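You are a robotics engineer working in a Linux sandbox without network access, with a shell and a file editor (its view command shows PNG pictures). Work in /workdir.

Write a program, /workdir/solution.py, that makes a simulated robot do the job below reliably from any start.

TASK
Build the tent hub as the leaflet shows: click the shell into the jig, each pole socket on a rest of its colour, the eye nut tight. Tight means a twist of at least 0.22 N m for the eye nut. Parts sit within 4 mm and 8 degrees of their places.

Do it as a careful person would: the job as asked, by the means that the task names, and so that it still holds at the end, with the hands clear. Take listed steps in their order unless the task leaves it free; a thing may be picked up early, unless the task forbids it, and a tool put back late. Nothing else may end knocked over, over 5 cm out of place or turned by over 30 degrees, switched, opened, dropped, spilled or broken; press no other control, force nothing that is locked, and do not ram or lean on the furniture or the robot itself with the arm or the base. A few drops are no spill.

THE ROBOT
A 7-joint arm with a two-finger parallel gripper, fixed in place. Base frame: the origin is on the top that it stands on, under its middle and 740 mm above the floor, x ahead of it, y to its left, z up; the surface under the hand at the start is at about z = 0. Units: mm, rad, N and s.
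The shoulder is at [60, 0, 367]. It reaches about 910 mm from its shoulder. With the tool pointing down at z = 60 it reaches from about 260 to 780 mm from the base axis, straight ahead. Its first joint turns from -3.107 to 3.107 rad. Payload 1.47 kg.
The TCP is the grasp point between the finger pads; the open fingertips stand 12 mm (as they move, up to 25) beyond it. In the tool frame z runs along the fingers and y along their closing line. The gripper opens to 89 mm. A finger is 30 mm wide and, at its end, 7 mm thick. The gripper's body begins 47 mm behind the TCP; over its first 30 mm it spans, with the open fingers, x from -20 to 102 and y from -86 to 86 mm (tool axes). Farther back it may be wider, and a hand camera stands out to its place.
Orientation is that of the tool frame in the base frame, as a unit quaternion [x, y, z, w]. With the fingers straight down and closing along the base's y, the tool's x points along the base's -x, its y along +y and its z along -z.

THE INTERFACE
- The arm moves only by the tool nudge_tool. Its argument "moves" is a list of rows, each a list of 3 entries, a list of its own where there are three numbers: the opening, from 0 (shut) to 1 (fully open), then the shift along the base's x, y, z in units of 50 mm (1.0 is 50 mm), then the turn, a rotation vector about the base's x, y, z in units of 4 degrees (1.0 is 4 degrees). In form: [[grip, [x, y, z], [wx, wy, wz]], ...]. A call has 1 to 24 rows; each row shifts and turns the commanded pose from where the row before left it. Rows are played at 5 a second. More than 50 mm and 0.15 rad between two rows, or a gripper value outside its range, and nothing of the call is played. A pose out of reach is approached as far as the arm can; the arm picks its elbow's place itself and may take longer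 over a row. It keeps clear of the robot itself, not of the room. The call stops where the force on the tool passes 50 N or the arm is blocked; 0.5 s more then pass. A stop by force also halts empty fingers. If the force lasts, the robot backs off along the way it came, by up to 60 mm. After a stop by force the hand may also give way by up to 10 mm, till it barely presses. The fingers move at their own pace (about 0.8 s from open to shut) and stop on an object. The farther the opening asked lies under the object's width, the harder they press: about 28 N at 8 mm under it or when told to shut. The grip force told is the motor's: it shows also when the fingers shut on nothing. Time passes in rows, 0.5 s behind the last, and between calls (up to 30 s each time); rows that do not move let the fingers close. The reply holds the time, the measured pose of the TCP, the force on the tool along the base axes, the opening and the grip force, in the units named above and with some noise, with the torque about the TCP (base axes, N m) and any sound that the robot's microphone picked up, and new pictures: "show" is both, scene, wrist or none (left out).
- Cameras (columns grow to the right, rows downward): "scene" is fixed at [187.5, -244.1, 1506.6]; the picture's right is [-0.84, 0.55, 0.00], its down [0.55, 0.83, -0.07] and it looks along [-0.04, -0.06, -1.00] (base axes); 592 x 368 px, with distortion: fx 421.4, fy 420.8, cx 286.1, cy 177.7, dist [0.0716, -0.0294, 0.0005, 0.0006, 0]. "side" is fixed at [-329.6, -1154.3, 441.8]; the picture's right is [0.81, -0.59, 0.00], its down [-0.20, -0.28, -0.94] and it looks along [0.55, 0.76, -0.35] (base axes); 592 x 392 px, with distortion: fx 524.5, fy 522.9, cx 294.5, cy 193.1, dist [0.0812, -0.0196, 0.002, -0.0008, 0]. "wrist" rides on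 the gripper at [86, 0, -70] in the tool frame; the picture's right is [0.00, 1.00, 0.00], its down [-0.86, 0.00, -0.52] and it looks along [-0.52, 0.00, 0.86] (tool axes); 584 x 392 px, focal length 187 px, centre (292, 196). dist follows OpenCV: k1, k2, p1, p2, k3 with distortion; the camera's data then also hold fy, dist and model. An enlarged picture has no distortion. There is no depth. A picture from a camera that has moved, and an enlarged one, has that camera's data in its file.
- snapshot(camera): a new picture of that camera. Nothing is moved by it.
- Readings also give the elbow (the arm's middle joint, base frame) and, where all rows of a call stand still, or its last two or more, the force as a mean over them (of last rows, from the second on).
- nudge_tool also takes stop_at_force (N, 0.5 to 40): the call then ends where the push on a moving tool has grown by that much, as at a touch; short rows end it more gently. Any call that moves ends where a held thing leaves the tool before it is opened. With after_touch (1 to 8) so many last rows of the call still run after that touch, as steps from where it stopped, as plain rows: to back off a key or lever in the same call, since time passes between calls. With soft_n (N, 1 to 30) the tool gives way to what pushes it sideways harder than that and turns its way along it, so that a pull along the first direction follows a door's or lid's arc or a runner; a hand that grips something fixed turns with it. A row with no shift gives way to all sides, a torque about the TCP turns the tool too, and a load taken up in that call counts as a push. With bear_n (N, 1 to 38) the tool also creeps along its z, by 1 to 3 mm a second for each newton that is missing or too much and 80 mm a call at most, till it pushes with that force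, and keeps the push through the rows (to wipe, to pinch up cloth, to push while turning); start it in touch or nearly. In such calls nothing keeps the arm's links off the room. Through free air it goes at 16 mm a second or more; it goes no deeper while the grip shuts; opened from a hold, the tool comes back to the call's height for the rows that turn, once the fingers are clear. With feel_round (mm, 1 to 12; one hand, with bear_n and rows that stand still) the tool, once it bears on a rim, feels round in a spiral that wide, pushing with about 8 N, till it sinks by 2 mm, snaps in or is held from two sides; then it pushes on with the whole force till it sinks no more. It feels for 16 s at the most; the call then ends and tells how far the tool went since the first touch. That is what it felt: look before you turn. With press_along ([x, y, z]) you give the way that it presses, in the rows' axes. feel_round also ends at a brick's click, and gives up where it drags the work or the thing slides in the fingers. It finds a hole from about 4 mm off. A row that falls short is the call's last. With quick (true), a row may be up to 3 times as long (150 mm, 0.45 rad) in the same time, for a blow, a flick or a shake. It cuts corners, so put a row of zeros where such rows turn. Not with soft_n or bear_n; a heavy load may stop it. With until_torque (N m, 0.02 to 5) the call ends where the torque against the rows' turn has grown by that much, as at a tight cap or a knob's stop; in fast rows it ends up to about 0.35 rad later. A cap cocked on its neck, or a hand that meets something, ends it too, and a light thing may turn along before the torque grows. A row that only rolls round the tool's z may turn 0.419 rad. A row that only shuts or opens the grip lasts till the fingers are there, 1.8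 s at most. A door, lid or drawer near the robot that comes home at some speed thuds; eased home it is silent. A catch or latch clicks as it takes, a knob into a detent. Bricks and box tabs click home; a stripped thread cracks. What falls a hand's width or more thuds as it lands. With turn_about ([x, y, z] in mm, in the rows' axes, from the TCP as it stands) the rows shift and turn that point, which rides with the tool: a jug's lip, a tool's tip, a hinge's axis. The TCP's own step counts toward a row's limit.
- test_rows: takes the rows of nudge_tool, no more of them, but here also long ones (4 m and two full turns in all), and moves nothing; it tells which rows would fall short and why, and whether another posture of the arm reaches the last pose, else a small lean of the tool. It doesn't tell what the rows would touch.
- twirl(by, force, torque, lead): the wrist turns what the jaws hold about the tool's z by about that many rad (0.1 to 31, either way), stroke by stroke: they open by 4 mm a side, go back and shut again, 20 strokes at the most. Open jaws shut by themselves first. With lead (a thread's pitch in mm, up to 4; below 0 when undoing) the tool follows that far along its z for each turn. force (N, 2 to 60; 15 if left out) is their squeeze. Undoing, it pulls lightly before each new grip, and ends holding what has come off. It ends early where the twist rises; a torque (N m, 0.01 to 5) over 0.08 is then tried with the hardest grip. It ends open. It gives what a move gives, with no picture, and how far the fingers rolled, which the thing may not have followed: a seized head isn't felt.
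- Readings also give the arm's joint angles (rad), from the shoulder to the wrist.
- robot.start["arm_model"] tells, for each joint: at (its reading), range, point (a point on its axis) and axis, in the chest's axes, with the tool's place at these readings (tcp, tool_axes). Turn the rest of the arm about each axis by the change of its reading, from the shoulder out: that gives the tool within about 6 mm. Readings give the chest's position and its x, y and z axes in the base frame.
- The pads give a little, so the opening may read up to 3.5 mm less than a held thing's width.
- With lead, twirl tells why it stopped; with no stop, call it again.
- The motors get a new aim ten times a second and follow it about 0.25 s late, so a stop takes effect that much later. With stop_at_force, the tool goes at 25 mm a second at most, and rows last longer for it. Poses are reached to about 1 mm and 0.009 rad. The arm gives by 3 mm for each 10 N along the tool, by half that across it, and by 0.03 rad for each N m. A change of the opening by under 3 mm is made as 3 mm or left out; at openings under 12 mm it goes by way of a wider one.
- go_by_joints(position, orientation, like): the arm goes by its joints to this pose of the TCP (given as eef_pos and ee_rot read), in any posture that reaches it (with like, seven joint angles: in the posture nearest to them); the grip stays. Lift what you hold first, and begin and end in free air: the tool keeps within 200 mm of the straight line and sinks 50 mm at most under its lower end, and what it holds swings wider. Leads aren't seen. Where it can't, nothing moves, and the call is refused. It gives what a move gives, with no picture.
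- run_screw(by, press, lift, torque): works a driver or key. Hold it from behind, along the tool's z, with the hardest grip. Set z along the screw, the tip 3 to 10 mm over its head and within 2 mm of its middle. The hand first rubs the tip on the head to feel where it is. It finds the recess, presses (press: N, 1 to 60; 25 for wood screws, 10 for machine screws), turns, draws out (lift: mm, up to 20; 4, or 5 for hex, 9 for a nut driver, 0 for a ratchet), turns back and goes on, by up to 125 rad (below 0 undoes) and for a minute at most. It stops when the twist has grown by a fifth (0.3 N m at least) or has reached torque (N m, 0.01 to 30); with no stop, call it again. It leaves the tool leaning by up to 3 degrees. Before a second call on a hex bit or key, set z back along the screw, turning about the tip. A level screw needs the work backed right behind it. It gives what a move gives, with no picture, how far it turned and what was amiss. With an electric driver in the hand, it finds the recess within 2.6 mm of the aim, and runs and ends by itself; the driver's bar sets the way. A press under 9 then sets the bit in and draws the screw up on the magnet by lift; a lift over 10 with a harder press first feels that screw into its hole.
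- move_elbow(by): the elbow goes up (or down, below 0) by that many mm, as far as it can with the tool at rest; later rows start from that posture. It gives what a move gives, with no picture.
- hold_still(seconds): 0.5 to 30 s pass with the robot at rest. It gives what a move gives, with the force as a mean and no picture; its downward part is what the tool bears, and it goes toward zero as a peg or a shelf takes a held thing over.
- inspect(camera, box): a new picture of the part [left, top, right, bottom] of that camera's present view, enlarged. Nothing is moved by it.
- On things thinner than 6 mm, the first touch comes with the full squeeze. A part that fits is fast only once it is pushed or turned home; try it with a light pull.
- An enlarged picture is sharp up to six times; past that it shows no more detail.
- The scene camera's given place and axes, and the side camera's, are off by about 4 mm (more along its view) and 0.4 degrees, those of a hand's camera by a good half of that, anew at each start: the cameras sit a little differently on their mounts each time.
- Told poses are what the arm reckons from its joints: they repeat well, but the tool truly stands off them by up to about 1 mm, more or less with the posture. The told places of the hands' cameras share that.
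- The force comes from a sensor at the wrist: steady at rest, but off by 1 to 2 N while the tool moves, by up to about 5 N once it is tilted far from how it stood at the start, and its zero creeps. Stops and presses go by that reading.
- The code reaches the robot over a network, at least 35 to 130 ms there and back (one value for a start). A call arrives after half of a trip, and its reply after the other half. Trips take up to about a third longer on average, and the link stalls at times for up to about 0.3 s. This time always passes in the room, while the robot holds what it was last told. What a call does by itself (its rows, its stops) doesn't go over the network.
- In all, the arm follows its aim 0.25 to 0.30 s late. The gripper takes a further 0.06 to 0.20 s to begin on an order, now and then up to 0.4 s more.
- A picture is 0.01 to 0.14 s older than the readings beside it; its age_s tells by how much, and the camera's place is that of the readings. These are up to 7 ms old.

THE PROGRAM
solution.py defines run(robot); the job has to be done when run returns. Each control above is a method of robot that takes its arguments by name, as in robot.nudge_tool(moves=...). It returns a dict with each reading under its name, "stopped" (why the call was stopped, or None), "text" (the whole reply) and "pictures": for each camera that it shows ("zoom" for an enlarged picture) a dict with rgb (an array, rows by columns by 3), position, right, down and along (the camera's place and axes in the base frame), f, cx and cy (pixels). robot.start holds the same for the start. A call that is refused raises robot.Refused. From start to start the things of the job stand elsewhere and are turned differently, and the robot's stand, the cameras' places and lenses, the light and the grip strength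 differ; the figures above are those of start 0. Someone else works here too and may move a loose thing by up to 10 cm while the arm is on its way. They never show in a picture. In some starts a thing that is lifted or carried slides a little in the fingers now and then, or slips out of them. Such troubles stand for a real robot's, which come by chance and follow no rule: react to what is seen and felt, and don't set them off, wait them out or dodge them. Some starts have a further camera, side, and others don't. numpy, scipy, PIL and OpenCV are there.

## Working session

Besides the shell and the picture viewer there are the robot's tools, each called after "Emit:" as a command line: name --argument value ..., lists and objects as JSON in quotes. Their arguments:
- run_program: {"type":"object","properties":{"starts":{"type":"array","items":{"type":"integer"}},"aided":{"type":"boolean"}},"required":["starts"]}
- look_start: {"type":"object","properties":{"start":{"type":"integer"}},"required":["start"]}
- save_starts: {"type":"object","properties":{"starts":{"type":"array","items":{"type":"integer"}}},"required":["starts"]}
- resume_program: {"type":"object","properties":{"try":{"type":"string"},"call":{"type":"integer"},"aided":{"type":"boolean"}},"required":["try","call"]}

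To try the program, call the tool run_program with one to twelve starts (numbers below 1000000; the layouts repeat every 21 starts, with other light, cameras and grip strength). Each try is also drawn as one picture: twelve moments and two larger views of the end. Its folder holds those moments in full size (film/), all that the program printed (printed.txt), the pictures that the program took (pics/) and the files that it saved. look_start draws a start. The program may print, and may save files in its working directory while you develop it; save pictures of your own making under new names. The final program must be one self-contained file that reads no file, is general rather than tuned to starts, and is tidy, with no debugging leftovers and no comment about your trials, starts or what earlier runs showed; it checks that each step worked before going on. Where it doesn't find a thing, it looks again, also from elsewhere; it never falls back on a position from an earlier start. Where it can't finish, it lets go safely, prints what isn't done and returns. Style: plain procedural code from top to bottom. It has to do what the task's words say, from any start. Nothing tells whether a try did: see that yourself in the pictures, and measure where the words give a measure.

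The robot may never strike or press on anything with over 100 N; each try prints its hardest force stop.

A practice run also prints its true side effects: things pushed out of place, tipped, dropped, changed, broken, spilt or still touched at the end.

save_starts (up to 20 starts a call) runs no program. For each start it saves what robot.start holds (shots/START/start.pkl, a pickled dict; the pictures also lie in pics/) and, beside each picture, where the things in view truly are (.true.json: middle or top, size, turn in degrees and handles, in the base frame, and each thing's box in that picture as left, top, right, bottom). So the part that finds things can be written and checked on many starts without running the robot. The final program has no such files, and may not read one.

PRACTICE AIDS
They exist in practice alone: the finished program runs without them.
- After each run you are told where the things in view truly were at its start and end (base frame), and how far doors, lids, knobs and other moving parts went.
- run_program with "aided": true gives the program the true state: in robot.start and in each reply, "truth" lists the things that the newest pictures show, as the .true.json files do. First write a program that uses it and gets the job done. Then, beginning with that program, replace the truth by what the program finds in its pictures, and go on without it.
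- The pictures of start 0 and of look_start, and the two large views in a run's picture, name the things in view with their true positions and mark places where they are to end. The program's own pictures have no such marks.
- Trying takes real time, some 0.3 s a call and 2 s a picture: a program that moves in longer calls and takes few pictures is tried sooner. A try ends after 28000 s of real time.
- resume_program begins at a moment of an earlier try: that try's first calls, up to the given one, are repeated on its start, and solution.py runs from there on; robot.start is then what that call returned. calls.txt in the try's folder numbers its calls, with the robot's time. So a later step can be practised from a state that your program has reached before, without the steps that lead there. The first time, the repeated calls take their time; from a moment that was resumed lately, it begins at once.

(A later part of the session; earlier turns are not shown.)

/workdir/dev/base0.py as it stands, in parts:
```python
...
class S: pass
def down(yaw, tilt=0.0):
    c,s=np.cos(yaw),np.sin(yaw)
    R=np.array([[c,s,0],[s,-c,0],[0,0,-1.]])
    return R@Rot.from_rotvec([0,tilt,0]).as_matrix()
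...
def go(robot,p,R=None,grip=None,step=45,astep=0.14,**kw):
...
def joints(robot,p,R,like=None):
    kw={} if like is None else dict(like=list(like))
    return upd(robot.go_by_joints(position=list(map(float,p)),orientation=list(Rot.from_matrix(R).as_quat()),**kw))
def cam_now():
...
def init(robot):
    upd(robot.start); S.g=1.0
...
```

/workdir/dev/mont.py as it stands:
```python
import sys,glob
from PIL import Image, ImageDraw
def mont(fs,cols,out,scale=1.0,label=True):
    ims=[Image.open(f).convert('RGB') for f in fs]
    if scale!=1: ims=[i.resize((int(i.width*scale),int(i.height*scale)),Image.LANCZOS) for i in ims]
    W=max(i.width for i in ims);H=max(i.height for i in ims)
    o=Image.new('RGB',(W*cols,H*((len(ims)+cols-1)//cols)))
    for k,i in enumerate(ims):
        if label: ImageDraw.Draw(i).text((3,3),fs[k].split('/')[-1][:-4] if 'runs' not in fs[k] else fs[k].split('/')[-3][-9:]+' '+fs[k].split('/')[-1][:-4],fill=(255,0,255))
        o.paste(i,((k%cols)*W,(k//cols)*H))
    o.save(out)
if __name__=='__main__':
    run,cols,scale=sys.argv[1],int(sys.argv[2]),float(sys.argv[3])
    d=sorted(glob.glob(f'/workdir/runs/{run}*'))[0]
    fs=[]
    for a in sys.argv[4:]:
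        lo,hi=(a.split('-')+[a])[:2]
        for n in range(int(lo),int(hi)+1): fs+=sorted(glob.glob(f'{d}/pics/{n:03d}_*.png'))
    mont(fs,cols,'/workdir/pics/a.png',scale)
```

View /workdir/pics/b.png

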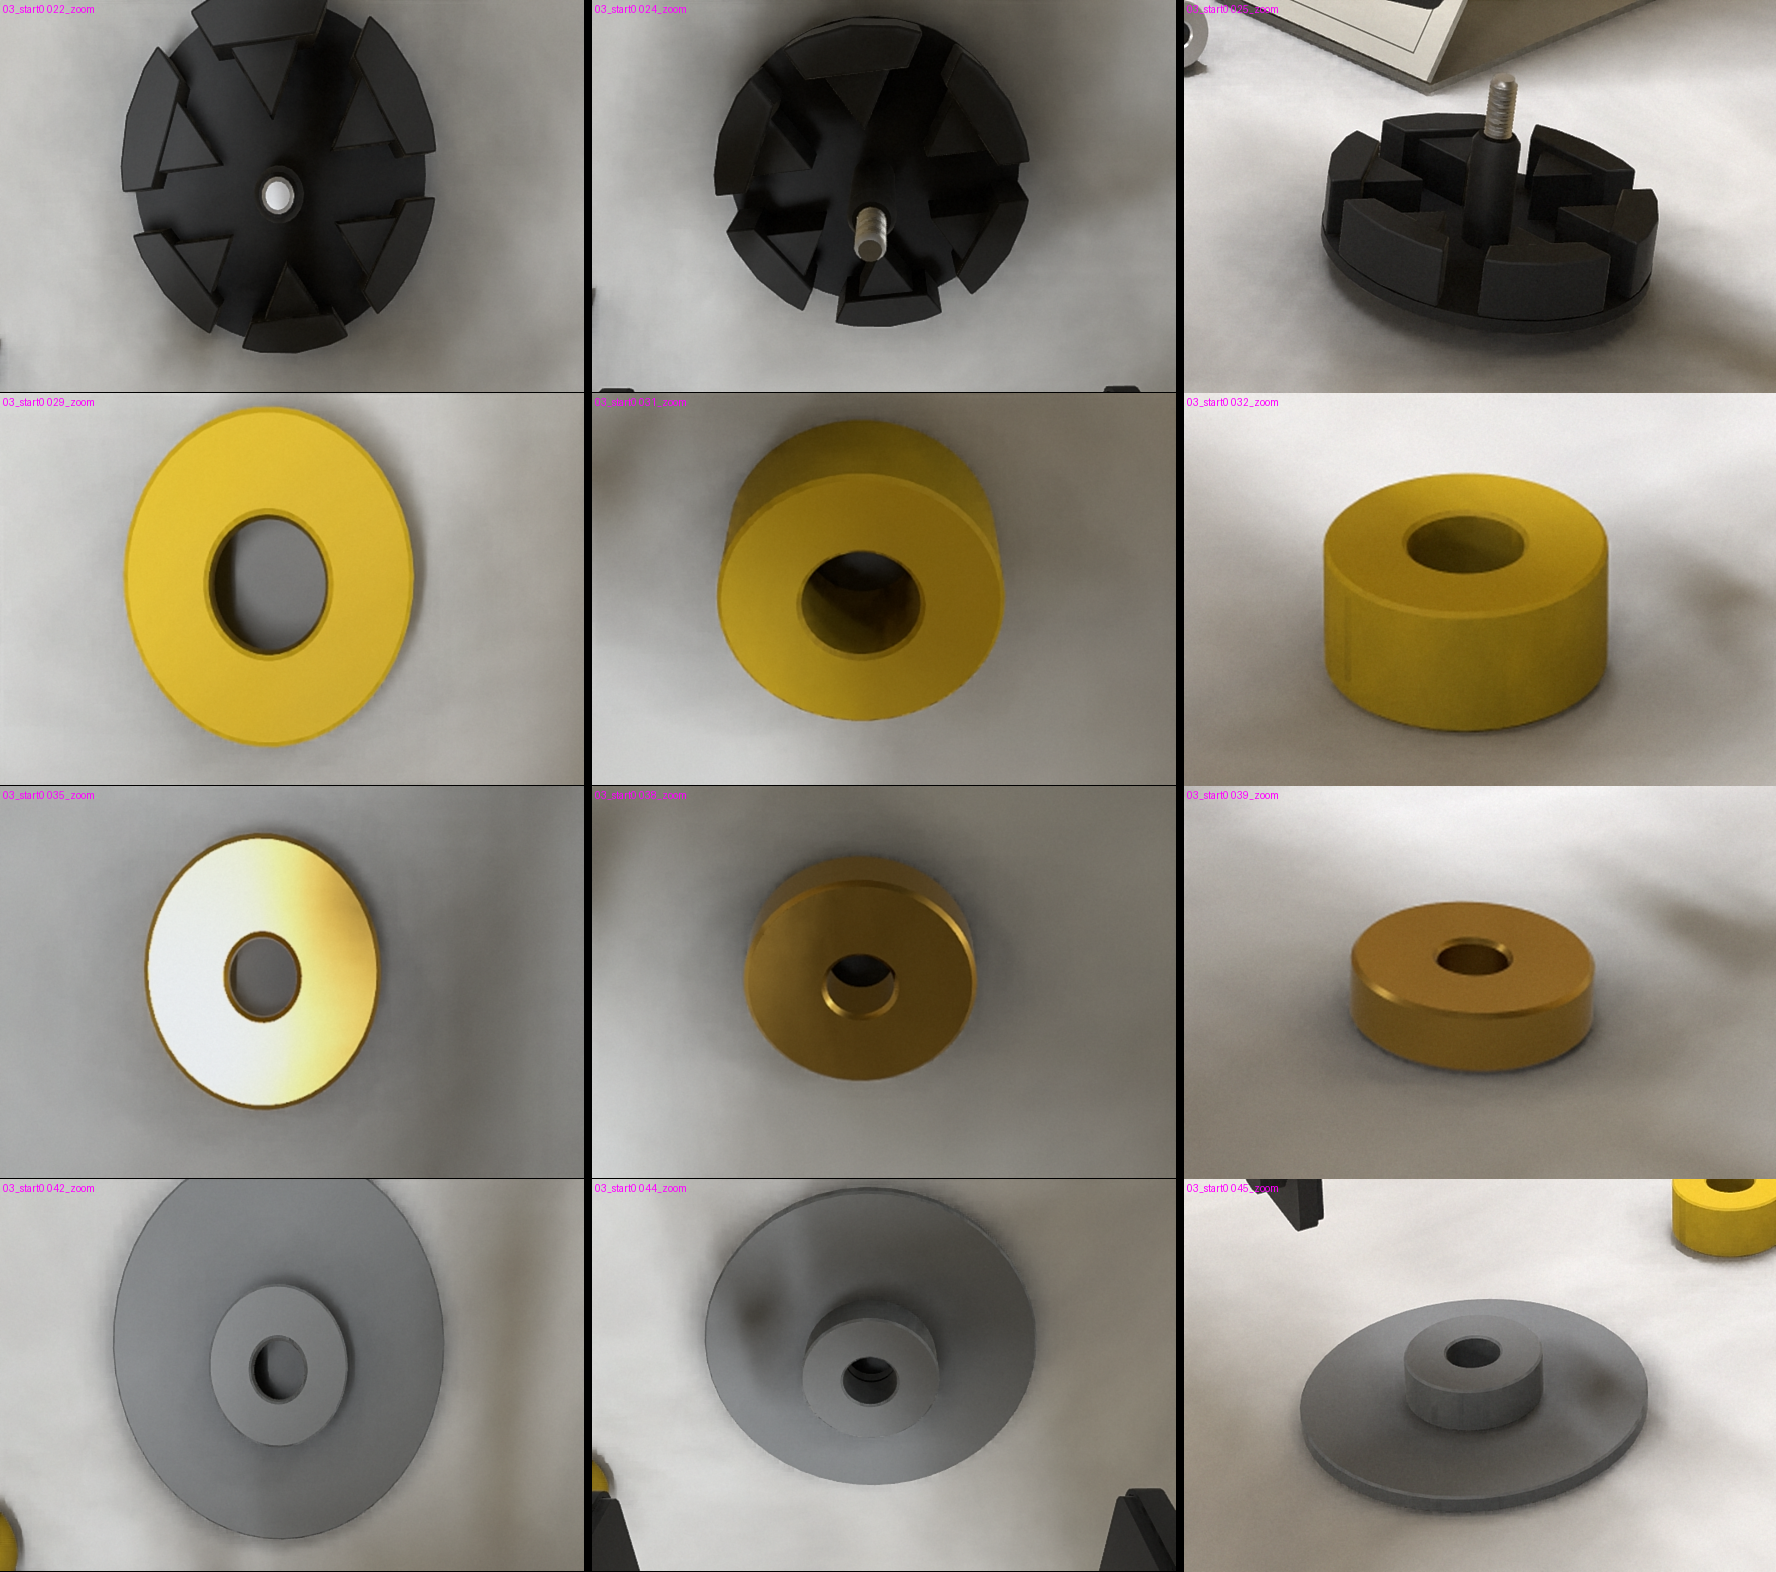

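View /workdir/pics/a.png

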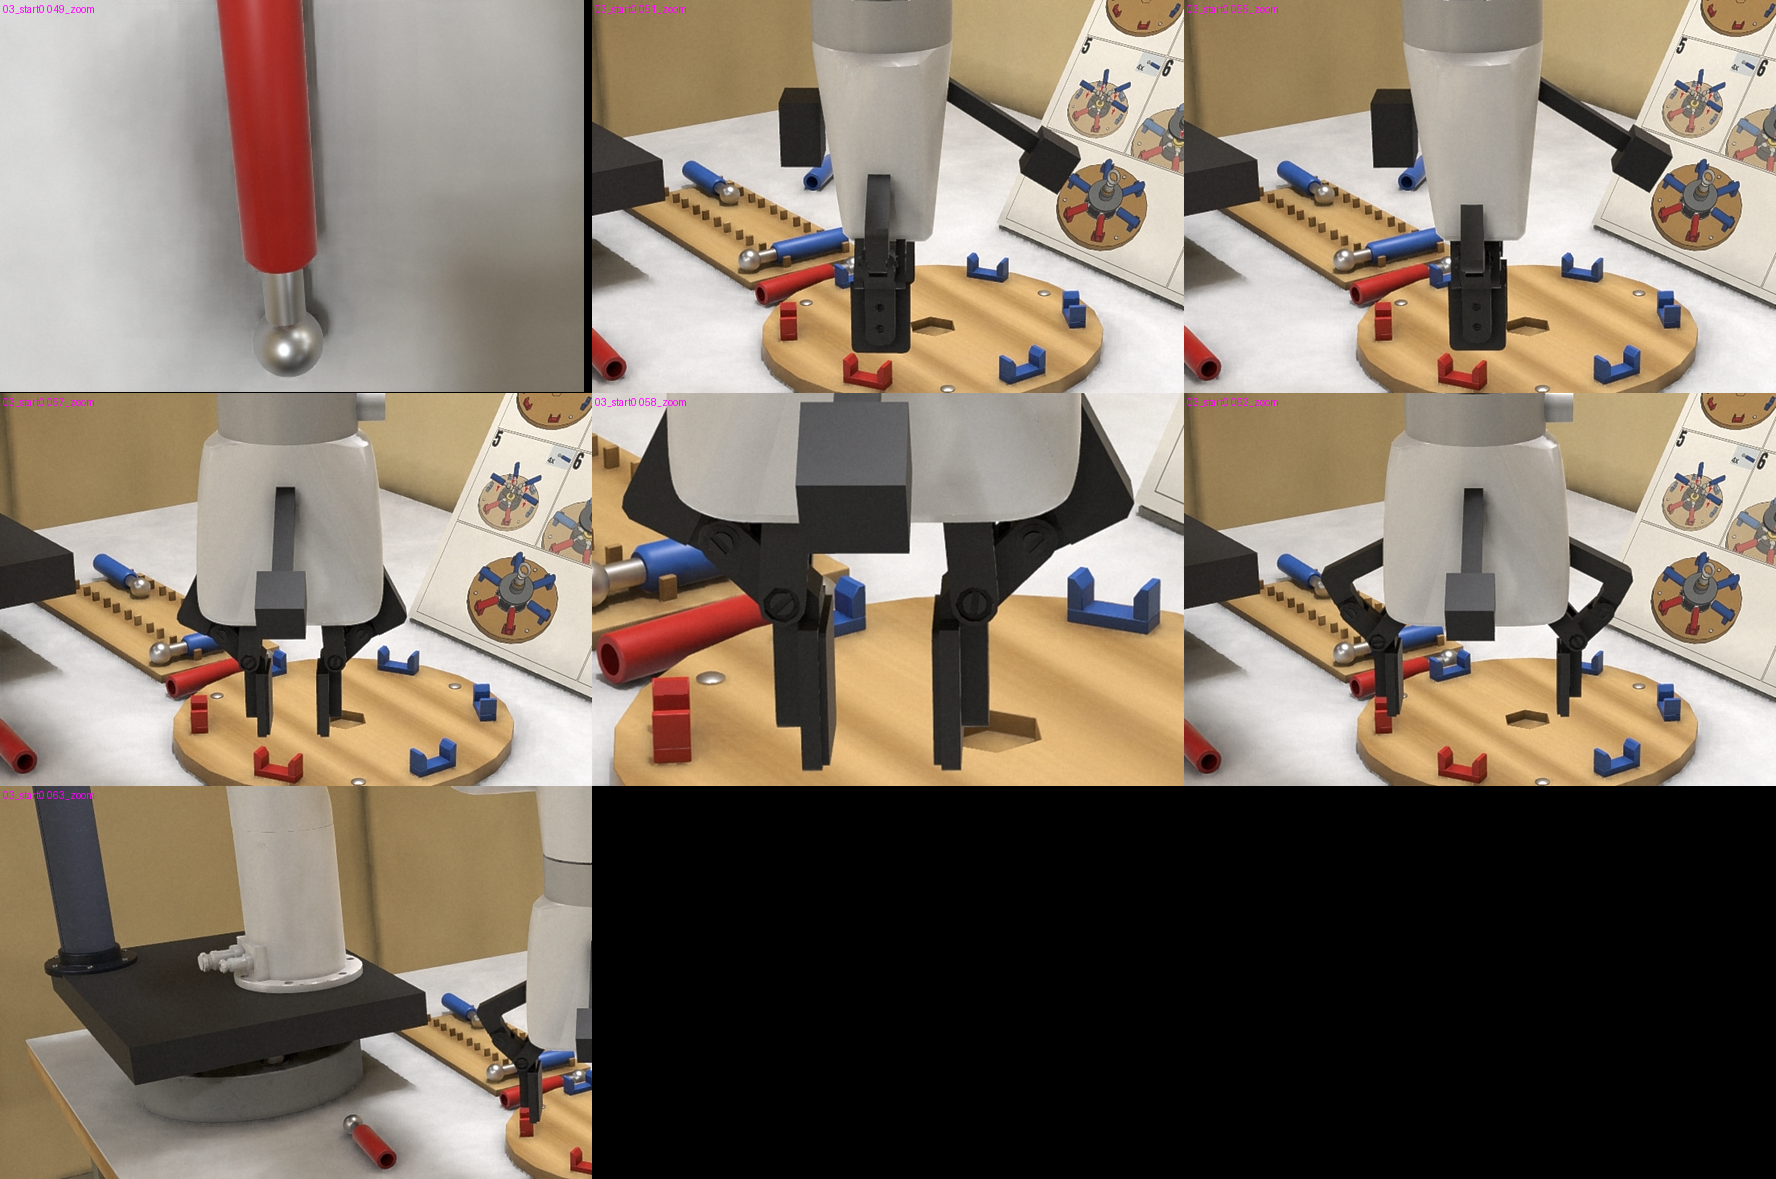

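```bash
cd /workdir; cat > dev/util.py <<'E'
import json,glob,numpy as np,cv2
from PIL import Image
def load(run,n):
    d=sorted(glob.glob(f'/workdir/runs/{run}*'))[0]
    f=sorted(glob.glob(f'{d}/pics/{n:03d}_*.png'))[0]
    return loadf(f)
def loadf(f):
    c=json.load(open(f[:-4]+'.json'))
    c={k:(np.array(v) if isinstance(v,list) else v) for k,v in c.items()}
    c['rgb']=np.array(Image.open(f).convert('RGB'))
    return c
def proj(c,P):
    d=np.asarray(P,float)-c['position']; z=d@c['along']
    return np.stack([c['cx']+c['f']*(d@c['right'])/z,c['cy']+c['f']*(d@c['down'])/z],-1)
def rect(c,O,ex,ey,half,s,grid=10,gamma=1):
    hx,hy=half if np.ndim(half) else (half,half)
    a=np.arange(-hx*s,hx*s+1)/s; b=-np.arange(-hy*s,hy*s+1)/s
    P=np.array(O,float)+a[None,:,None]*np.array(ex,float)+b[:,None,None]*np.array(ey,float)
    uv=(proj(c,P)-0.5).astype(np.float32)
    im=cv2.remap(c['rgb'],uv[...,0],uv[...,1],cv2.INTER_CUBIC)
    im=(255*(im/255.)**gamma).astype(np.uint8)
    if grid:
        o=im.copy()
        for g in range(-int(hx)//grid*grid,int(hx)+1,grid):
            x=int((g+hx)*s); cv2.line(o,(x,0),(x,im.shape[0]),(0,255,0),1); cv2.putText(im,str(g),(x+1,10),0,0.35,(255,0,255))
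        for g in range(-int(hy)//grid*grid,int(hy)+1,grid):
            y=int((hy-g)*s); cv2.line(o,(0,y),(im.shape[1],y),(0,255,0),1); cv2.putText(im,str(g),(0,y-1),0,0.35,(255,0,255))
        im=cv2.addWeighted(im,0.75,o,0.25,0)
    return im
def save(ims,cols,name='a'):
    H=max(i.shape[0] for i in ims);W=max(i.shape[1] for i in ims)
    o=np.zeros((H*((len(ims)+cols-1)//cols),W*cols,3),np.uint8)
    for k,i in enumerate(ims):
        if i.ndim==2: i=np.dstack([i]*3)
        o[k//cols*H:k//cols*H+i.shape[0],k%cols*W:k%cols*W+i.shape[1]]=i
    Image.fromarray(o).save(f'/workdir/pics/{name}.png')
def tri(obs):
    A=np.zeros((3,3));b=np.zeros(3)
    for c,(u,v) in obs:
        d=c['along']+c['right']*(u-c['cx'])/c['f']+c['down']*(v-c['cy'])/c['f']; d/=np.linalg.norm(d)
        M=np.eye(3)-np.outer(d,d);A+=M;b+=M@c['position']
    return np.linalg.solve(A,b)
def back(c,u,v,z):
    d=c['along']+c['right']*(u-c['cx'])/c['f']+c['down']*(v-c['cy'])/c['f']
    return c['position']+d*(z-c['position'][2])/d[2]
E
cat > /tmp/t.py <<'E'
import sys; sys.path.insert(0,'/workdir/dev')
from util import *
X,Y,Z=np.eye(3)
def side(c,O,half,s,**k):
    d=np.array(O)-c['position']; d[2]=0; d/=np.linalg.norm(d)
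    return rect(c,O,np.cross(d,Z),Z,half,s,**k)
a=np.radians(28); ex=np.array([np.cos(a),np.sin(a),0]); ey=np.cross(Z,ex)
ims=[rect(load('003',22),[342,-694,32],ex,ey,55,5.5,gamma=.5),side(load('003',25),[342,-694,30],55,5.5,gamma=.5),
rect(load('003',8),[228,-371,12],X,Y,135,2.24,grid=20),
side(load('003',45),[-9,-582,0],(55,25),5.5),
rect(load('003',49),[28,-227,9],[np.cos(np.radians(-94)),np.sin(np.radians(-94)),0],[-np.sin(np.radians(-94)),np.cos(np.radians(-94)),0],(55,25),5.5),
rect(load('002',10),[375,-520,12],[np.cos(np.radians(78)),np.sin(np.radians(78)),0],[-np.sin(np.radians(78)),np.cos(np.radians(78)),0],(40,30),7.5)]
save(ims,3)
E
python3 /tmp/t.py
```

```text
(no output)
```

View /workdir/pics/a.png

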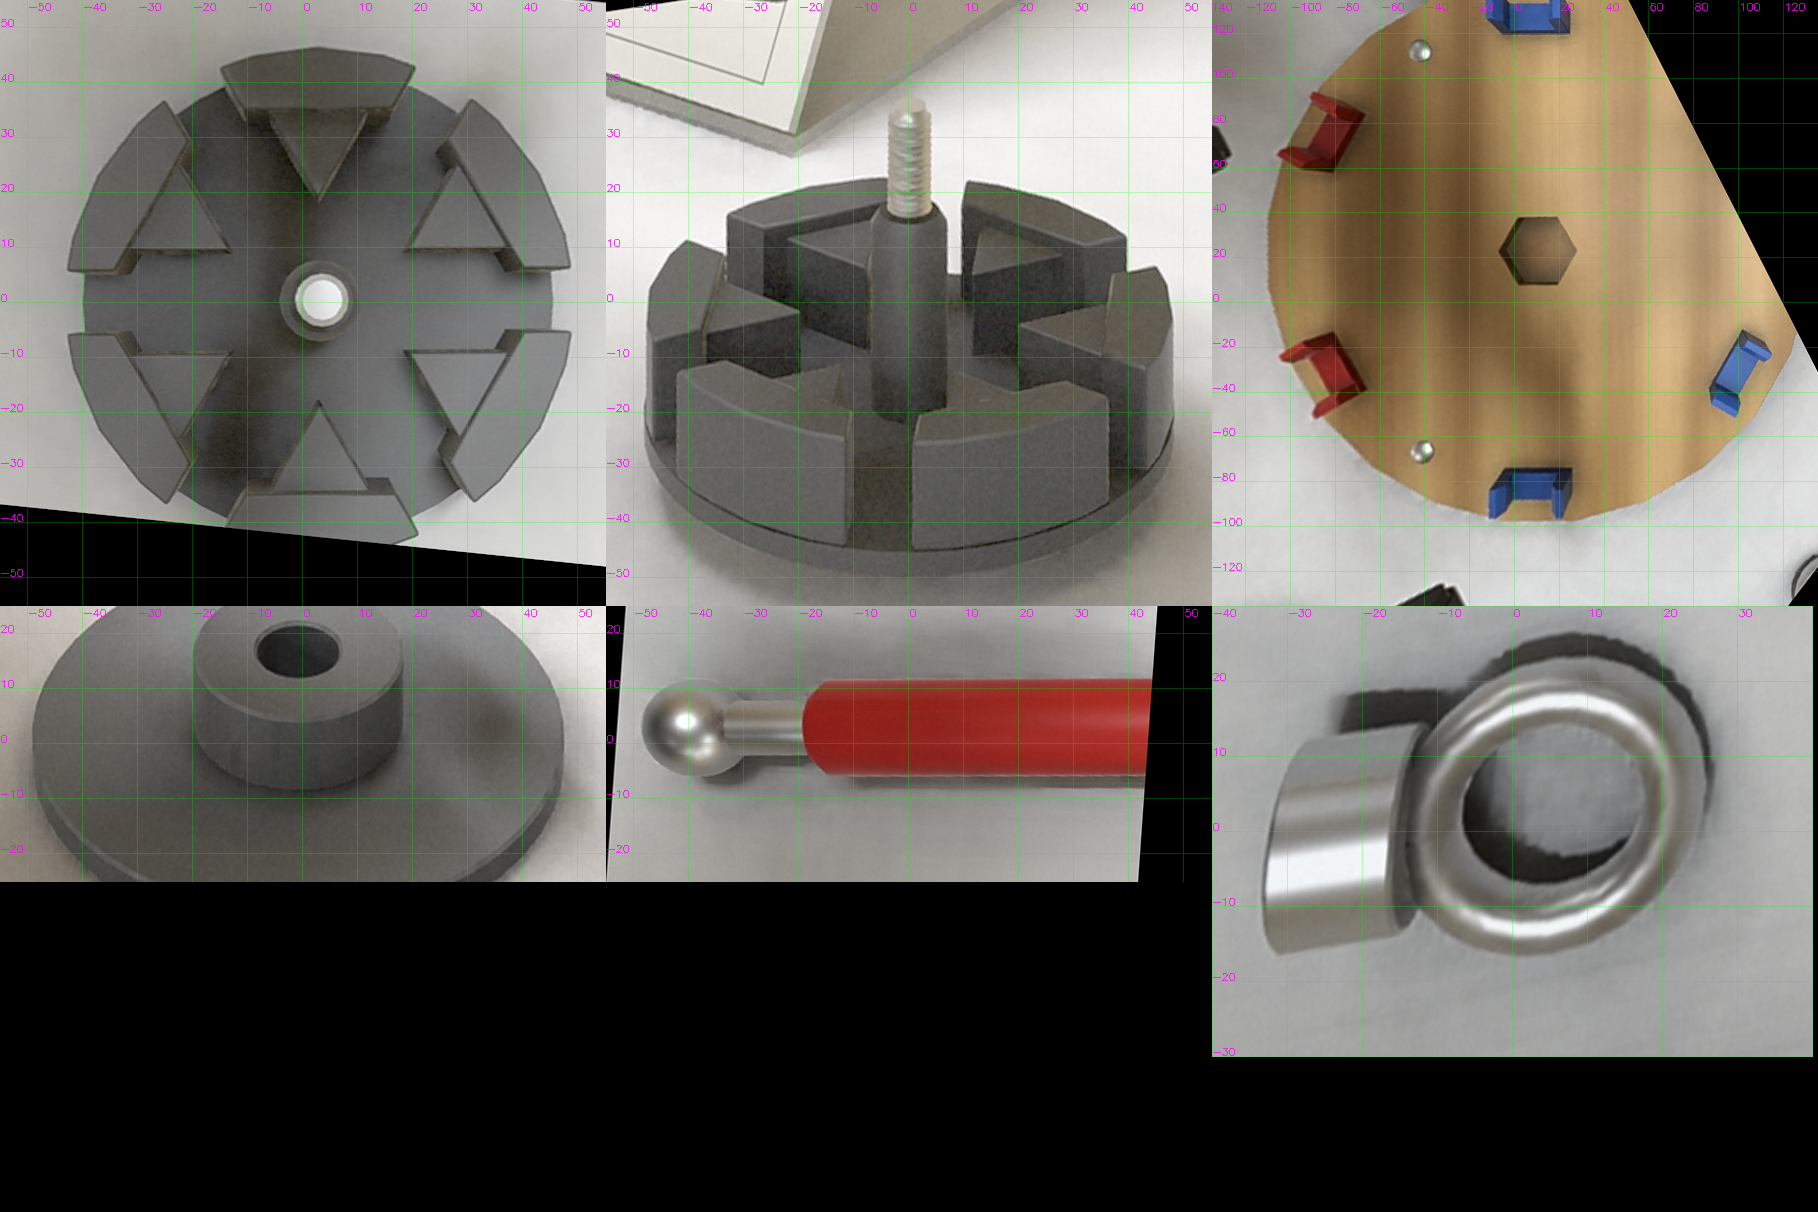

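```bash
cd /workdir; cat > dev/e2.py <<'E'
def run(robot):
    init(robot)
    az=np.arctan2(S.p[1],S.p[0]-60)
    go(robot,[S.p[0],S.p[1],430])
    joints(robot,[60+280*np.cos(az),280*np.sin(az),450],down(az,np.radians(35)),like=[az,-0.5,0,2,0,1.5,0]); 
    r=robot.snapshot(camera='wrist'); 
    w=r['pictures']['wrist']
    print(S.q,np.round(S.R.T@(w['position']-S.p),1),np.round(w['along'],2),list(r))
    for y in (0,130):
        for x in (0,175,350):
            robot.inspect(camera='wrist',box=[x,y,x+234,y+157])
E
cat dev/base0.py dev/e2.py > solution.py
```

```text
(no output)
```

Emit:
run_program --starts '[8,4,6]' --aided true

```text
start 8: the program ran to its end; ended at 5 s after 9 calls; force stops 0; side effects: none; picture: runs/004_start8/film.png
truly, at the start (base frame, mm): buffer ring middle [688.0, -466.0, 9.0], turned -32.0 degrees; blue pole socket middle [418.0, 137.0, 9.0], turned -90.0 degrees; blue pole socket middle [346.0, -169.0, 9.0], turned 160.0 degrees; blue pole socket middle [301.0, 96.0, 17.0], turned 45.0 degrees; blue pole socket middle [525.0, 71.0, 9.0], turned -22.0 degrees; red pole socket middle [273.0, 125.0, 17.0], turned 45.0 degrees; red pole socket middle [360.0, 236.0, 9.0], turned -3.0 degrees; hub cover middle [849.0, -247.0, 9.0], turned -80.0 degrees; thick washer middle [453.0, -424.0, 4.0], turned 56.0 degrees; hub shell middle [691.0, -197.0, 33.0], turned 58.0 degrees; eye nut middle [668.0, -338.0, 9.0], turned -116.0 degrees; socket rest middle [318.0, 85.0, 9.0], turned -45.0 degrees; leaflet middle [706.0, 121.0, 133.0], turned -40.0 degrees
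truly, at the end (base frame, mm): buffer ring middle [688.0, -466.0, 9.0], turned -32.0 degrees; blue pole socket middle [418.0, 137.0, 9.0], turned -90.0 degrees; blue pole socket middle [346.0, -169.0, 9.0], turned 160.0 degrees; blue pole socket middle [301.0, 96.0, 17.0], turned 45.0 degrees; blue pole socket middle [525.0, 71.0, 9.0], turned -22.0 degrees; red pole socket middle [273.0, 125.0, 17.0], turned 45.0 degrees; red pole socket middle [360.0, 236.0, 9.0], turned -3.0 degrees; hub cover middle [849.0, -247.0, 9.0], turned -80.0 degrees; thick washer middle [453.0, -424.0, 4.0], turned 56.0 degrees; hub shell middle [691.0, -197.0, 33.0], turned 58.0 degrees; eye nut middle [668.0, -338.0, 9.0], turned -116.0 degrees; socket rest middle [318.0, 85.0, 9.0], turned -45.0 degrees
[ 0.492 -1.255 -0.096  2.754 -0.185  1.033  0.157] [ 86.3  -0.2 -69.3] [ 0.06  0.02 -1.  ] ['stopped', 'text', 'taken', 'truth', 'pictures']

start 4: the program ran to its end; ended at 5 s after 9 calls; force stops 0; side effects: none; picture: runs/004_start4/film.png
truly, at the start (base frame, mm): buffer ring middle [456.0, 136.0, 9.0], turned 1.0 degrees; blue pole socket middle [572.0, -583.0, 9.0], turned 152.0 degrees; blue pole socket middle [484.0, -422.0, 9.0], turned -111.0 degrees; blue pole socket middle [666.0, -199.0, 9.0], turned 70.0 degrees; blue pole socket middle [733.0, -250.0, 9.0], turned -130.0 degrees; red pole socket middle [580.0, -491.0, 9.0], turned -23.0 degrees; red pole socket middle [571.0, -327.0, 9.0], turned -117.0 degrees; hub cover middle [225.0, -102.0, 9.0], turned 21.0 degrees; thick washer middle [557.0, -59.0, 4.0], turned -97.0 degrees; hub shell middle [397.0, 24.0, 33.0], turned -128.0 degrees; eye nut middle [351.0, -154.0, 9.0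], turned 122.0 degrees
truly, at the end (base frame, mm): buffer ring middle [456.0, 136.0, 9.0], turned 1.0 degrees; blue pole socket middle [572.0, -583.0, 9.0], turned 152.0 degrees; blue pole socket middle [484.0, -422.0, 9.0], turned -111.0 degrees; blue pole socket middle [666.0, -199.0, 9.0], turned 70.0 degrees; blue pole socket middle [733.0, -250.0, 9.0], turned -130.0 degrees; red pole socket middle [580.0, -491.0, 9.0], turned -23.0 degrees; red pole socket middle [571.0, -327.0, 9.0], turned -117.0 degrees; hub cover middle [225.0, -102.0, 9.0], turned 21.0 degrees; thick washer middle [557.0, -59.0, 4.0], turned -97.0 degrees; hub shell middle [397.0, 24.0, 33.0], turned -128.0 degrees; eye nut middle [351.0, -154.0, 9.0], turned 122.0 degrees
[ 0.304 -1.251  0.08   2.754  0.147  1.03  -0.126] [ 84.7  -0.7 -69.9] [ 0.06  0.03 -1.  ] ['stopped', 'text', 'taken', 'truth', 'pictures']

start 6: the program ran to its end; ended at 6 s after 9 calls; force stops 0; side effects: none; picture: runs/004_start6/film.png
truly, at the start (base frame, mm): buffer ring middle [340.0, -245.0, 9.0], turned 107.0 degrees; blue pole socket middle [167.0, 258.0, 9.0], turned 18.0 degrees; blue pole socket middle [246.0, -198.0, 9.0], turned -160.0 degrees; blue pole socket middle [482.0, 48.0, 9.0], turned -46.0 degrees; blue pole socket middle [359.0, 173.0, 9.0], turned 145.0 degrees; red pole socket middle [238.0, 89.0, 17.0], turned 45.0 degrees; red pole socket middle [322.0, 4.0, 17.0], turned 45.0 degrees; hub cover middle [741.0, -476.0, 9.0], turned -134.0 degrees; thick washer middle [667.0, -414.0, 4.0], turned 58.0 degrees; hub shell middle [683.0, -229.0, 33.0], turned -106.0 degrees; eye nut middle [439.0, -356.0, 9.0], turned 11.0 degrees; socket rest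 middle [283.0, 50.0, 9.0], turned -45.0 degrees; leaflet middle [780.0, -3.0, 133.0], turned -46.0 degrees
truly, at the end (base frame, mm): buffer ring middle [340.0, -245.0, 9.0], turned 107.0 degrees; blue pole socket middle [167.0, 258.0, 9.0], turned 18.0 degrees; blue pole socket middle [246.0, -198.0, 9.0], turned -160.0 degrees; blue pole socket middle [482.0, 48.0, 9.0], turned -46.0 degrees; blue pole socket middle [359.0, 173.0, 9.0], turned 145.0 degrees; red pole socket middle [238.0, 89.0, 17.0], turned 45.0 degrees; red pole socket middle [322.0, 4.0, 17.0], turned 45.0 degrees; hub cover middle [741.0, -476.0, 9.0], turned -134.0 degrees; thick washer middle [667.0, -414.0, 4.0], turned 58.0 degrees; hub shell middle [683.0, -229.0, 33.0], turned -106.0 degrees; eye nut middle [439.0, -356.0, 9.0], turned 11.0 degrees
[ 0.084 -1.248 -0.049  2.754 -0.098  1.026  0.086] [ 84.8   0.6 -70.3] [ 0.07 -0.   -1.  ] ['stopped', 'text', 'taken', 'truth', 'pictures']
```

```bash
cd /workdir; ls runs; python3 -c "
import sys,glob; sys.path.insert(0,'dev')
from mont import mont
fs=[]
for d in sorted(glob.glob('runs/*_start[846]')):
    fs+=sorted(glob.glob(d+'/pics/*.png'))[3:]+[d+'/pics/000_wrist.png']
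mont(fs,4,'pics/a.png',0.7)
"
```

```text
002_start0
003_start0
004_start4
004_start6
004_start8
```

View /workdir/pics/a.png

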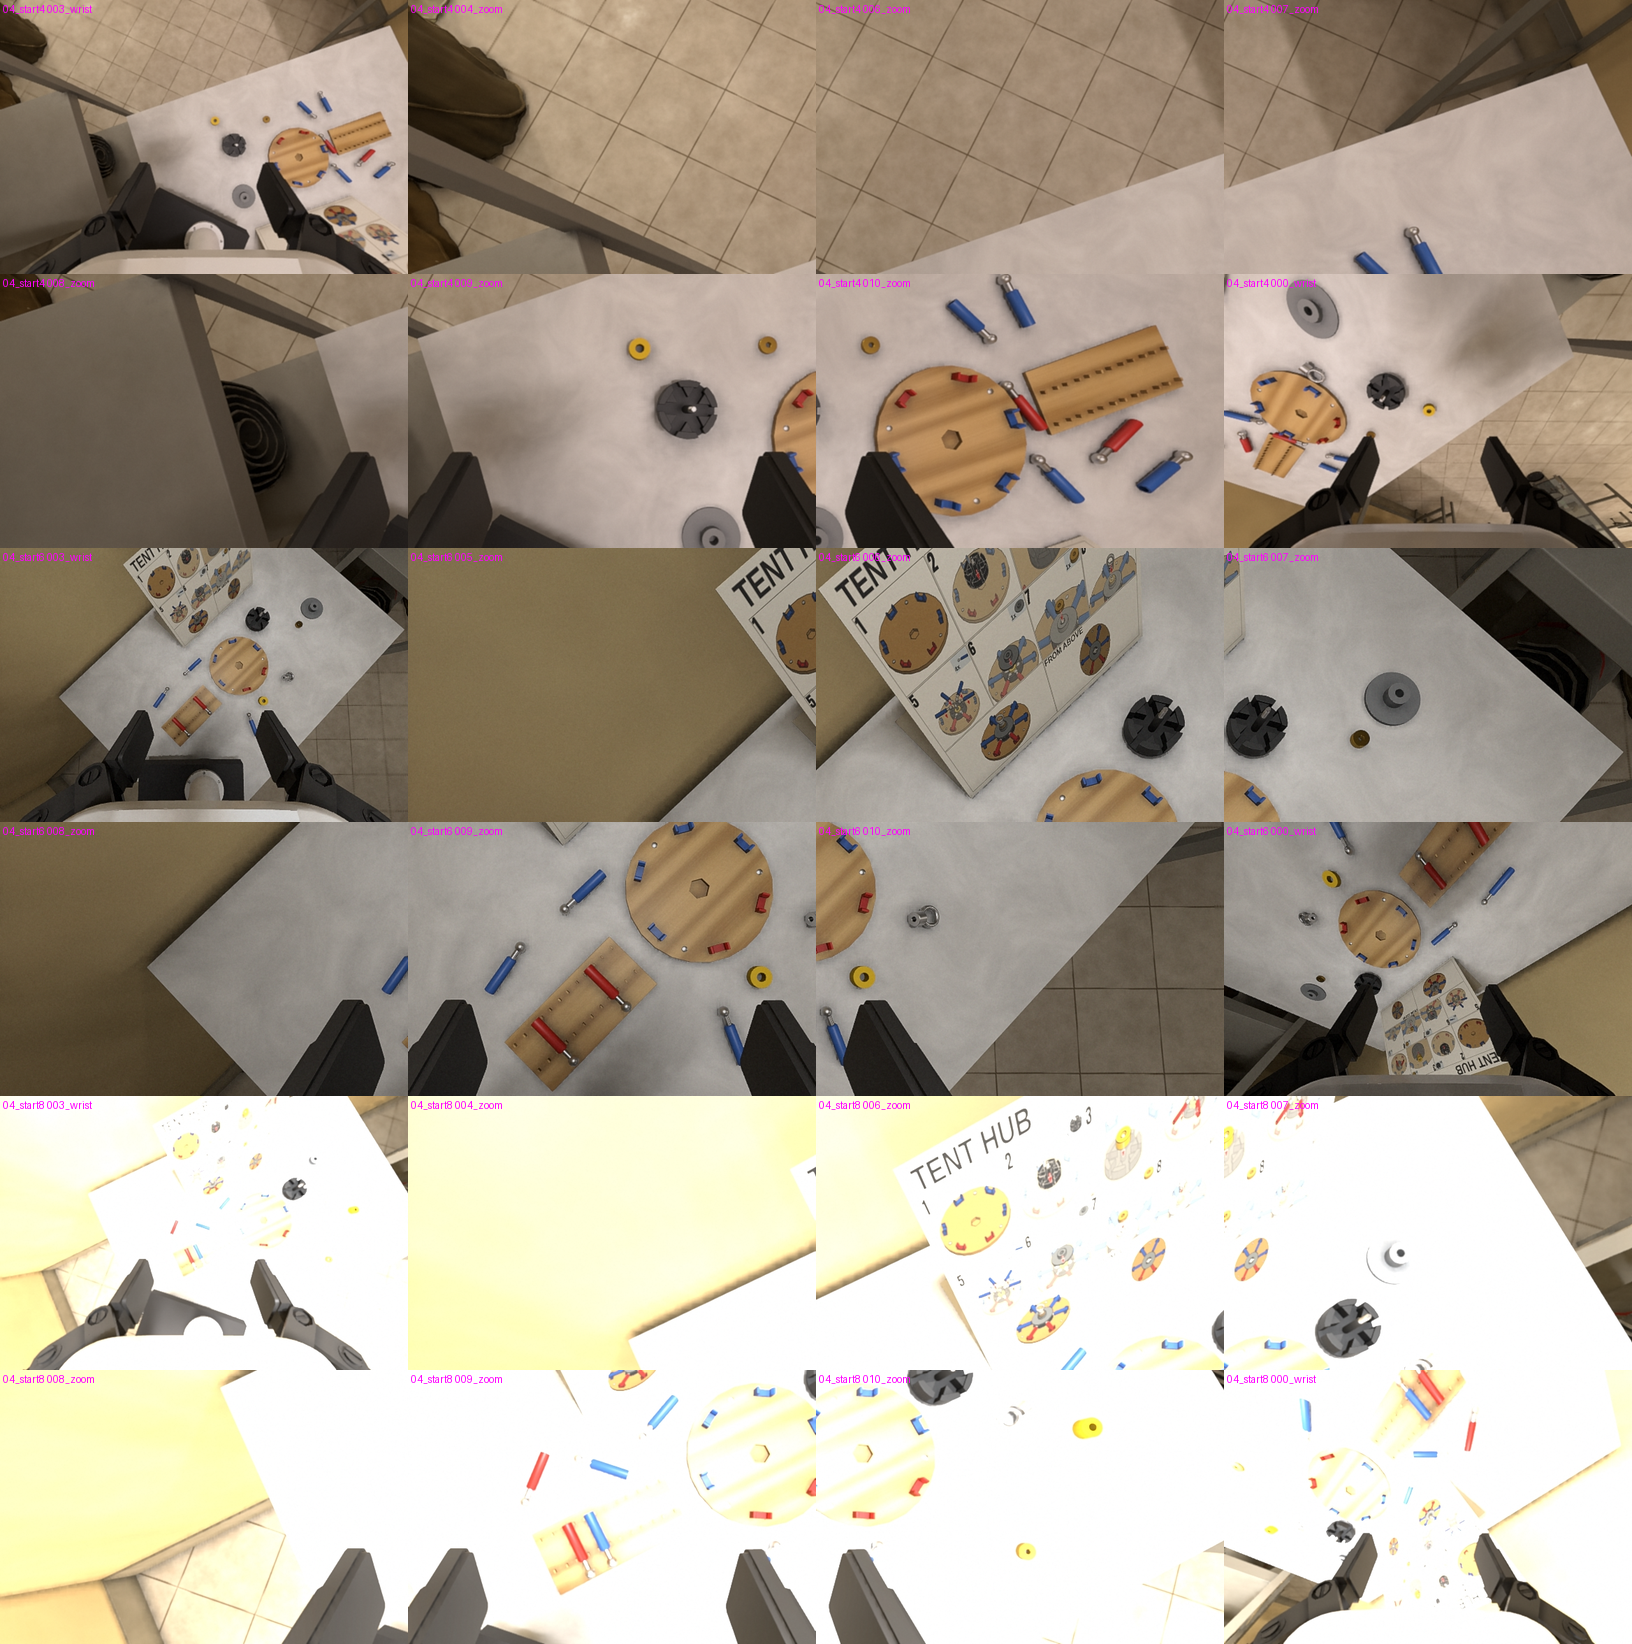

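Emit:
save_starts --starts '[21,22,23,24,25,26,27,28,29,30,31,32,33,34,35,36,37,38,39,40]'

```text
shots/21: start.pkl, pics/000_scene.true.json, pics/000_wrist.true.json, pics/000_side.true.json
shots/22: start.pkl, pics/000_scene.true.json, pics/000_wrist.true.json, pics/000_side.true.json
shots/23: start.pkl, pics/000_scene.true.json, pics/000_wrist.true.json, pics/000_side.true.json
shots/24: start.pkl, pics/000_scene.true.json, pics/000_wrist.true.json, pics/000_side.true.json
shots/25: start.pkl, pics/000_scene.true.json, pics/000_wrist.true.json, pics/000_side.true.json
shots/26: start.pkl, pics/000_scene.true.json, pics/000_wrist.true.json, pics/000_side.true.json
shots/27: start.pkl, pics/000_scene.true.json, pics/000_wrist.true.json, pics/000_side.true.json
shots/28: start.pkl, pics/000_scene.true.json, pics/000_wrist.true.json, pics/000_side.true.json
shots/29: start.pkl, pics/000_scene.true.json, pics/000_wrist.true.json, pics/000_side.true.json
shots/30: start.pkl, pics/000_scene.true.json, pics/000_wrist.true.json, pics/000_side.true.json
shots/31: start.pkl, pics/000_scene.true.json, pics/000_wrist.true.json, pics/000_side.true.json
shots/32: start.pkl, pics/000_scene.true.json, pics/000_wrist.true.json, pics/000_side.true.json
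shots/33: start.pkl, pics/000_scene.true.json, pics/000_wrist.true.json, pics/000_side.true.json
shots/34: start.pkl, pics/000_scene.true.json, pics/000_wrist.true.json, pics/000_side.true.json
shots/35: start.pkl, pics/000_scene.true.json, pics/000_wrist.true.json, pics/000_side.true.json
shots/36: start.pkl, pics/000_scene.true.json, pics/000_wrist.true.json, pics/000_side.true.json
shots/37: start.pkl, pics/000_scene.true.json, pics/000_wrist.true.json, pics/000_side.true.json
shots/38: start.pkl, pics/000_scene.true.json, pics/000_wrist.true.json, pics/000_side.true.json
shots/39: start.pkl, pics/000_scene.true.json, pics/000_wrist.true.json, pics/000_side.true.json
shots/40: start.pkl, pics/000_scene.true.json, pics/000_wrist.true.json, pics/000_side.true.json
```

Emit:
save_starts --starts '[42,43,44,45,46,47,48,49,50,51,52,53,54,55,56,57,58,59,60,61]'

```text
shots/42: start.pkl, pics/000_scene.true.json, pics/000_wrist.true.json, pics/000_side.true.json
shots/43: start.pkl, pics/000_scene.true.json, pics/000_wrist.true.json, pics/000_side.true.json
shots/44: start.pkl, pics/000_scene.true.json, pics/000_wrist.true.json, pics/000_side.true.json
shots/45: start.pkl, pics/000_scene.true.json, pics/000_wrist.true.json, pics/000_side.true.json
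shots/46: start.pkl, pics/000_scene.true.json, pics/000_wrist.true.json, pics/000_side.true.json
shots/47: start.pkl, pics/000_scene.true.json, pics/000_wrist.true.json, pics/000_side.true.json
shots/48: start.pkl, pics/000_scene.true.json, pics/000_wrist.true.json, pics/000_side.true.json
shots/49: start.pkl, pics/000_scene.true.json, pics/000_wrist.true.json, pics/000_side.true.json
shots/50: start.pkl, pics/000_scene.true.json, pics/000_wrist.true.json, pics/000_side.true.json
shots/51: start.pkl, pics/000_scene.true.json, pics/000_wrist.true.json, pics/000_side.true.json
shots/52: start.pkl, pics/000_scene.true.json, pics/000_wrist.true.json, pics/000_side.true.json
shots/53: start.pkl, pics/000_scene.true.json, pics/000_wrist.true.json, pics/000_side.true.json
shots/54: start.pkl, pics/000_scene.true.json, pics/000_wrist.true.json, pics/000_side.true.json
shots/55: start.pkl, pics/000_scene.true.json, pics/000_wrist.true.json, pics/000_side.true.json
shots/56: start.pkl, pics/000_scene.true.json, pics/000_wrist.true.json, pics/000_side.true.json
shots/57: start.pkl, pics/000_scene.true.json, pics/000_wrist.true.json, pics/000_side.true.json
shots/58: start.pkl, pics/000_scene.true.json, pics/000_wrist.true.json, pics/000_side.true.json
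shots/59: start.pkl, pics/000_scene.true.json, pics/000_wrist.true.json, pics/000_side.true.json
shots/60: start.pkl, pics/000_scene.true.json, pics/000_wrist.true.json, pics/000_side.true.json
shots/61: start.pkl, pics/000_scene.true.json, pics/000_wrist.true.json, pics/000_side.true.json
```

```bash
cd /workdir; cat > /tmp/t.py <<'E'
import json,glob,pickle,numpy as np,os
from PIL import Image
ims=[]
for s in sorted(int(x) for x in os.listdir('shots')):
    st=pickle.load(open(f'shots/{s}/start.pkl','rb'))
    print(s,end=': ')
    for c in ['wrist','scene','side']:
        if c in st['pictures']:
            a=st['pictures'][c]['rgb']; print(c[:2],int(np.percentile(a.mean(2),75)),'%.2f'%(a.min(2)>250).mean(),end=' ')
    print(end='| ' if s%3!=2 else '\n')
    ims.append(Image.fromarray(st['pictures']['wrist']['rgb']).resize((175,118)))
o=Image.new('RGB',(1750,118*6))
for k,i in enumerate(ims): o.paste(i,(k%10*175,k//10*118))
o.save('pics/a.png')
for s in (0,21,42):
    d=json.load(open(f'shots/{s}/pics/000_scene.true.json')); print([t['centre'] for t in d['things']][:5], pickle.load(open(f'shots/{s}/start.pkl','rb'))['eef_pos'])
E
python3 /tmp/t.py
```

```text
0: wr 197 0.00 sc 176 0.04 si 212 0.00 | 1: wr 218 0.00 sc 208 0.05 si 205 0.00 | 2: wr 201 0.00 sc 177 0.00 si 191 0.00 
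3: wr 184 0.00 sc 203 0.06 si 178 0.00 | 4: wr 186 0.00 sc 199 0.02 si 206 0.00 | 5: wr 219 0.00 sc 185 0.00 si 196 0.00 
6: wr 152 0.00 sc 175 0.05 si 190 0.00 | 7: wr 180 0.00 sc 188 0.06 si 153 0.00 | 8: wr 255 0.71 sc 189 0.02 si 214 0.00 
9: wr 189 0.00 sc 187 0.03 si 194 0.00 | 10: wr 214 0.00 sc 190 0.00 si 228 0.00 | 11: wr 209 0.00 sc 200 0.06 si 229 0.00 
12: wr 211 0.00 sc 190 0.04 si 218 0.00 | 13: wr 181 0.00 sc 170 0.01 si 210 0.00 | 14: wr 219 0.00 sc 183 0.02 si 215 0.00 
15: wr 185 0.00 sc 159 0.00 si 162 0.00 | 16: wr 190 0.00 sc 174 0.02 si 201 0.00 | 17: wr 181 0.00 sc 178 0.01 si 216 0.00 
18: wr 174 0.00 sc 148 0.00 si 214 0.00 | 19: wr 154 0.00 sc 163 0.00 si 182 0.00 | 21: wr 168 0.00 sc 185 0.00 si 176 0.00 | 22: wr 204 0.00 sc 192 0.03 si 202 0.00 | 23: wr 200 0.00 sc 144 0.00 si 169 0.02 
24: wr 181 0.00 sc 183 0.02 si 183 0.00 | 25: wr 156 0.00 sc 192 0.00 si 142 0.00 | 26: wr 179 0.00 sc 186 0.03 si 165 0.00 
27: wr 183 0.00 sc 169 0.00 si 162 0.00 | 28: wr 186 0.00 sc 167 0.01 si 154 0.02 | 29: wr 197 0.00 sc 164 0.00 si 165 0.00 
30: wr 185 0.00 sc 159 0.01 si 186 0.00 | 31: wr 197 0.00 sc 162 0.00 si 177 0.00 | 32: wr 205 0.00 sc 170 0.00 si 178 0.00 
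33: wr 204 0.00 sc 185 0.04 si 211 0.00 | 34: wr 198 0.00 sc 167 0.00 si 197 0.00 | 35: wr 195 0.00 sc 185 0.01 si 202 0.00 
36: wr 194 0.00 sc 160 0.03 si 129 0.00 | 37: wr 185 0.00 sc 167 0.00 si 174 0.00 | 38: wr 192 0.00 sc 165 0.00 si 198 0.00 
39: wr 199 0.00 sc 189 0.05 si 210 0.00 | 40: wr 198 0.00 sc 191 0.00 si 205 0.00 | 42: wr 230 0.00 sc 211 0.03 si 213 0.00 | 43: wr 192 0.00 sc 164 0.01 si 175 0.00 | 44: wr 171 0.00 sc 158 0.00 si 180 0.00 
45: wr 182 0.00 sc 148 0.00 si 182 0.00 | 46: wr 170 0.00 sc 182 0.00 si 203 0.00 | 47: wr 158 0.00 sc 149 0.02 si 196 0.00 
48: wr 209 0.00 sc 168 0.01 si 195 0.00 | 49: wr 190 0.00 sc 198 0.01 si 155 0.00 | 50: wr 188 0.00 sc 193 0.06 si 199 0.00 
51: wr 183 0.00 sc 174 0.01 si 194 0.00 | 52: wr 204 0.00 sc 186 0.00 si 205 0.00 | 53: wr 195 0.00 sc 168 0.00 si 180 0.00 
54: wr 192 0.00 sc 174 0.00 si 167 0.00 | 55: wr 145 0.00 sc 165 0.01 si 193 0.00 | 56: wr 219 0.00 sc 181 0.00 si 178 0.00 
57: wr 179 0.00 sc 147 0.00 si 188 0.00 | 58: wr 202 0.00 sc 170 0.03 si 184 0.00 | 59: wr 182 0.00 sc 183 0.00 si 187 0.00 
60: wr 167 0.00 sc 161 0.00 si 183 0.00 | 61: wr 189 0.00 sc 150 0.01 si 190 0.00 | [[105.0, -546.0, 9.0], [350.0, -100.0, 9.0], [231.0, -165.0, 17.0], [386.0, 33.0, 9.0], [259.0, 32.0, 17.0]] [280.6, -316.4, 267.4]
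[[105.0, -546.0, 9.0], [350.0, -100.0, 9.0], [231.0, -165.0, 17.0], [386.0, 33.0, 9.0], [259.0, 32.0, 17.0]] [294.7, -250.7, 271.2]
[[105.0, -546.0, 9.0], [350.0, -99.0, 9.0], [231.0, -165.0, 17.0], [386.0, 33.0, 9.0], [259.0, 32.0, 17.0]] [-62.0, -397.4, 258.5]
```

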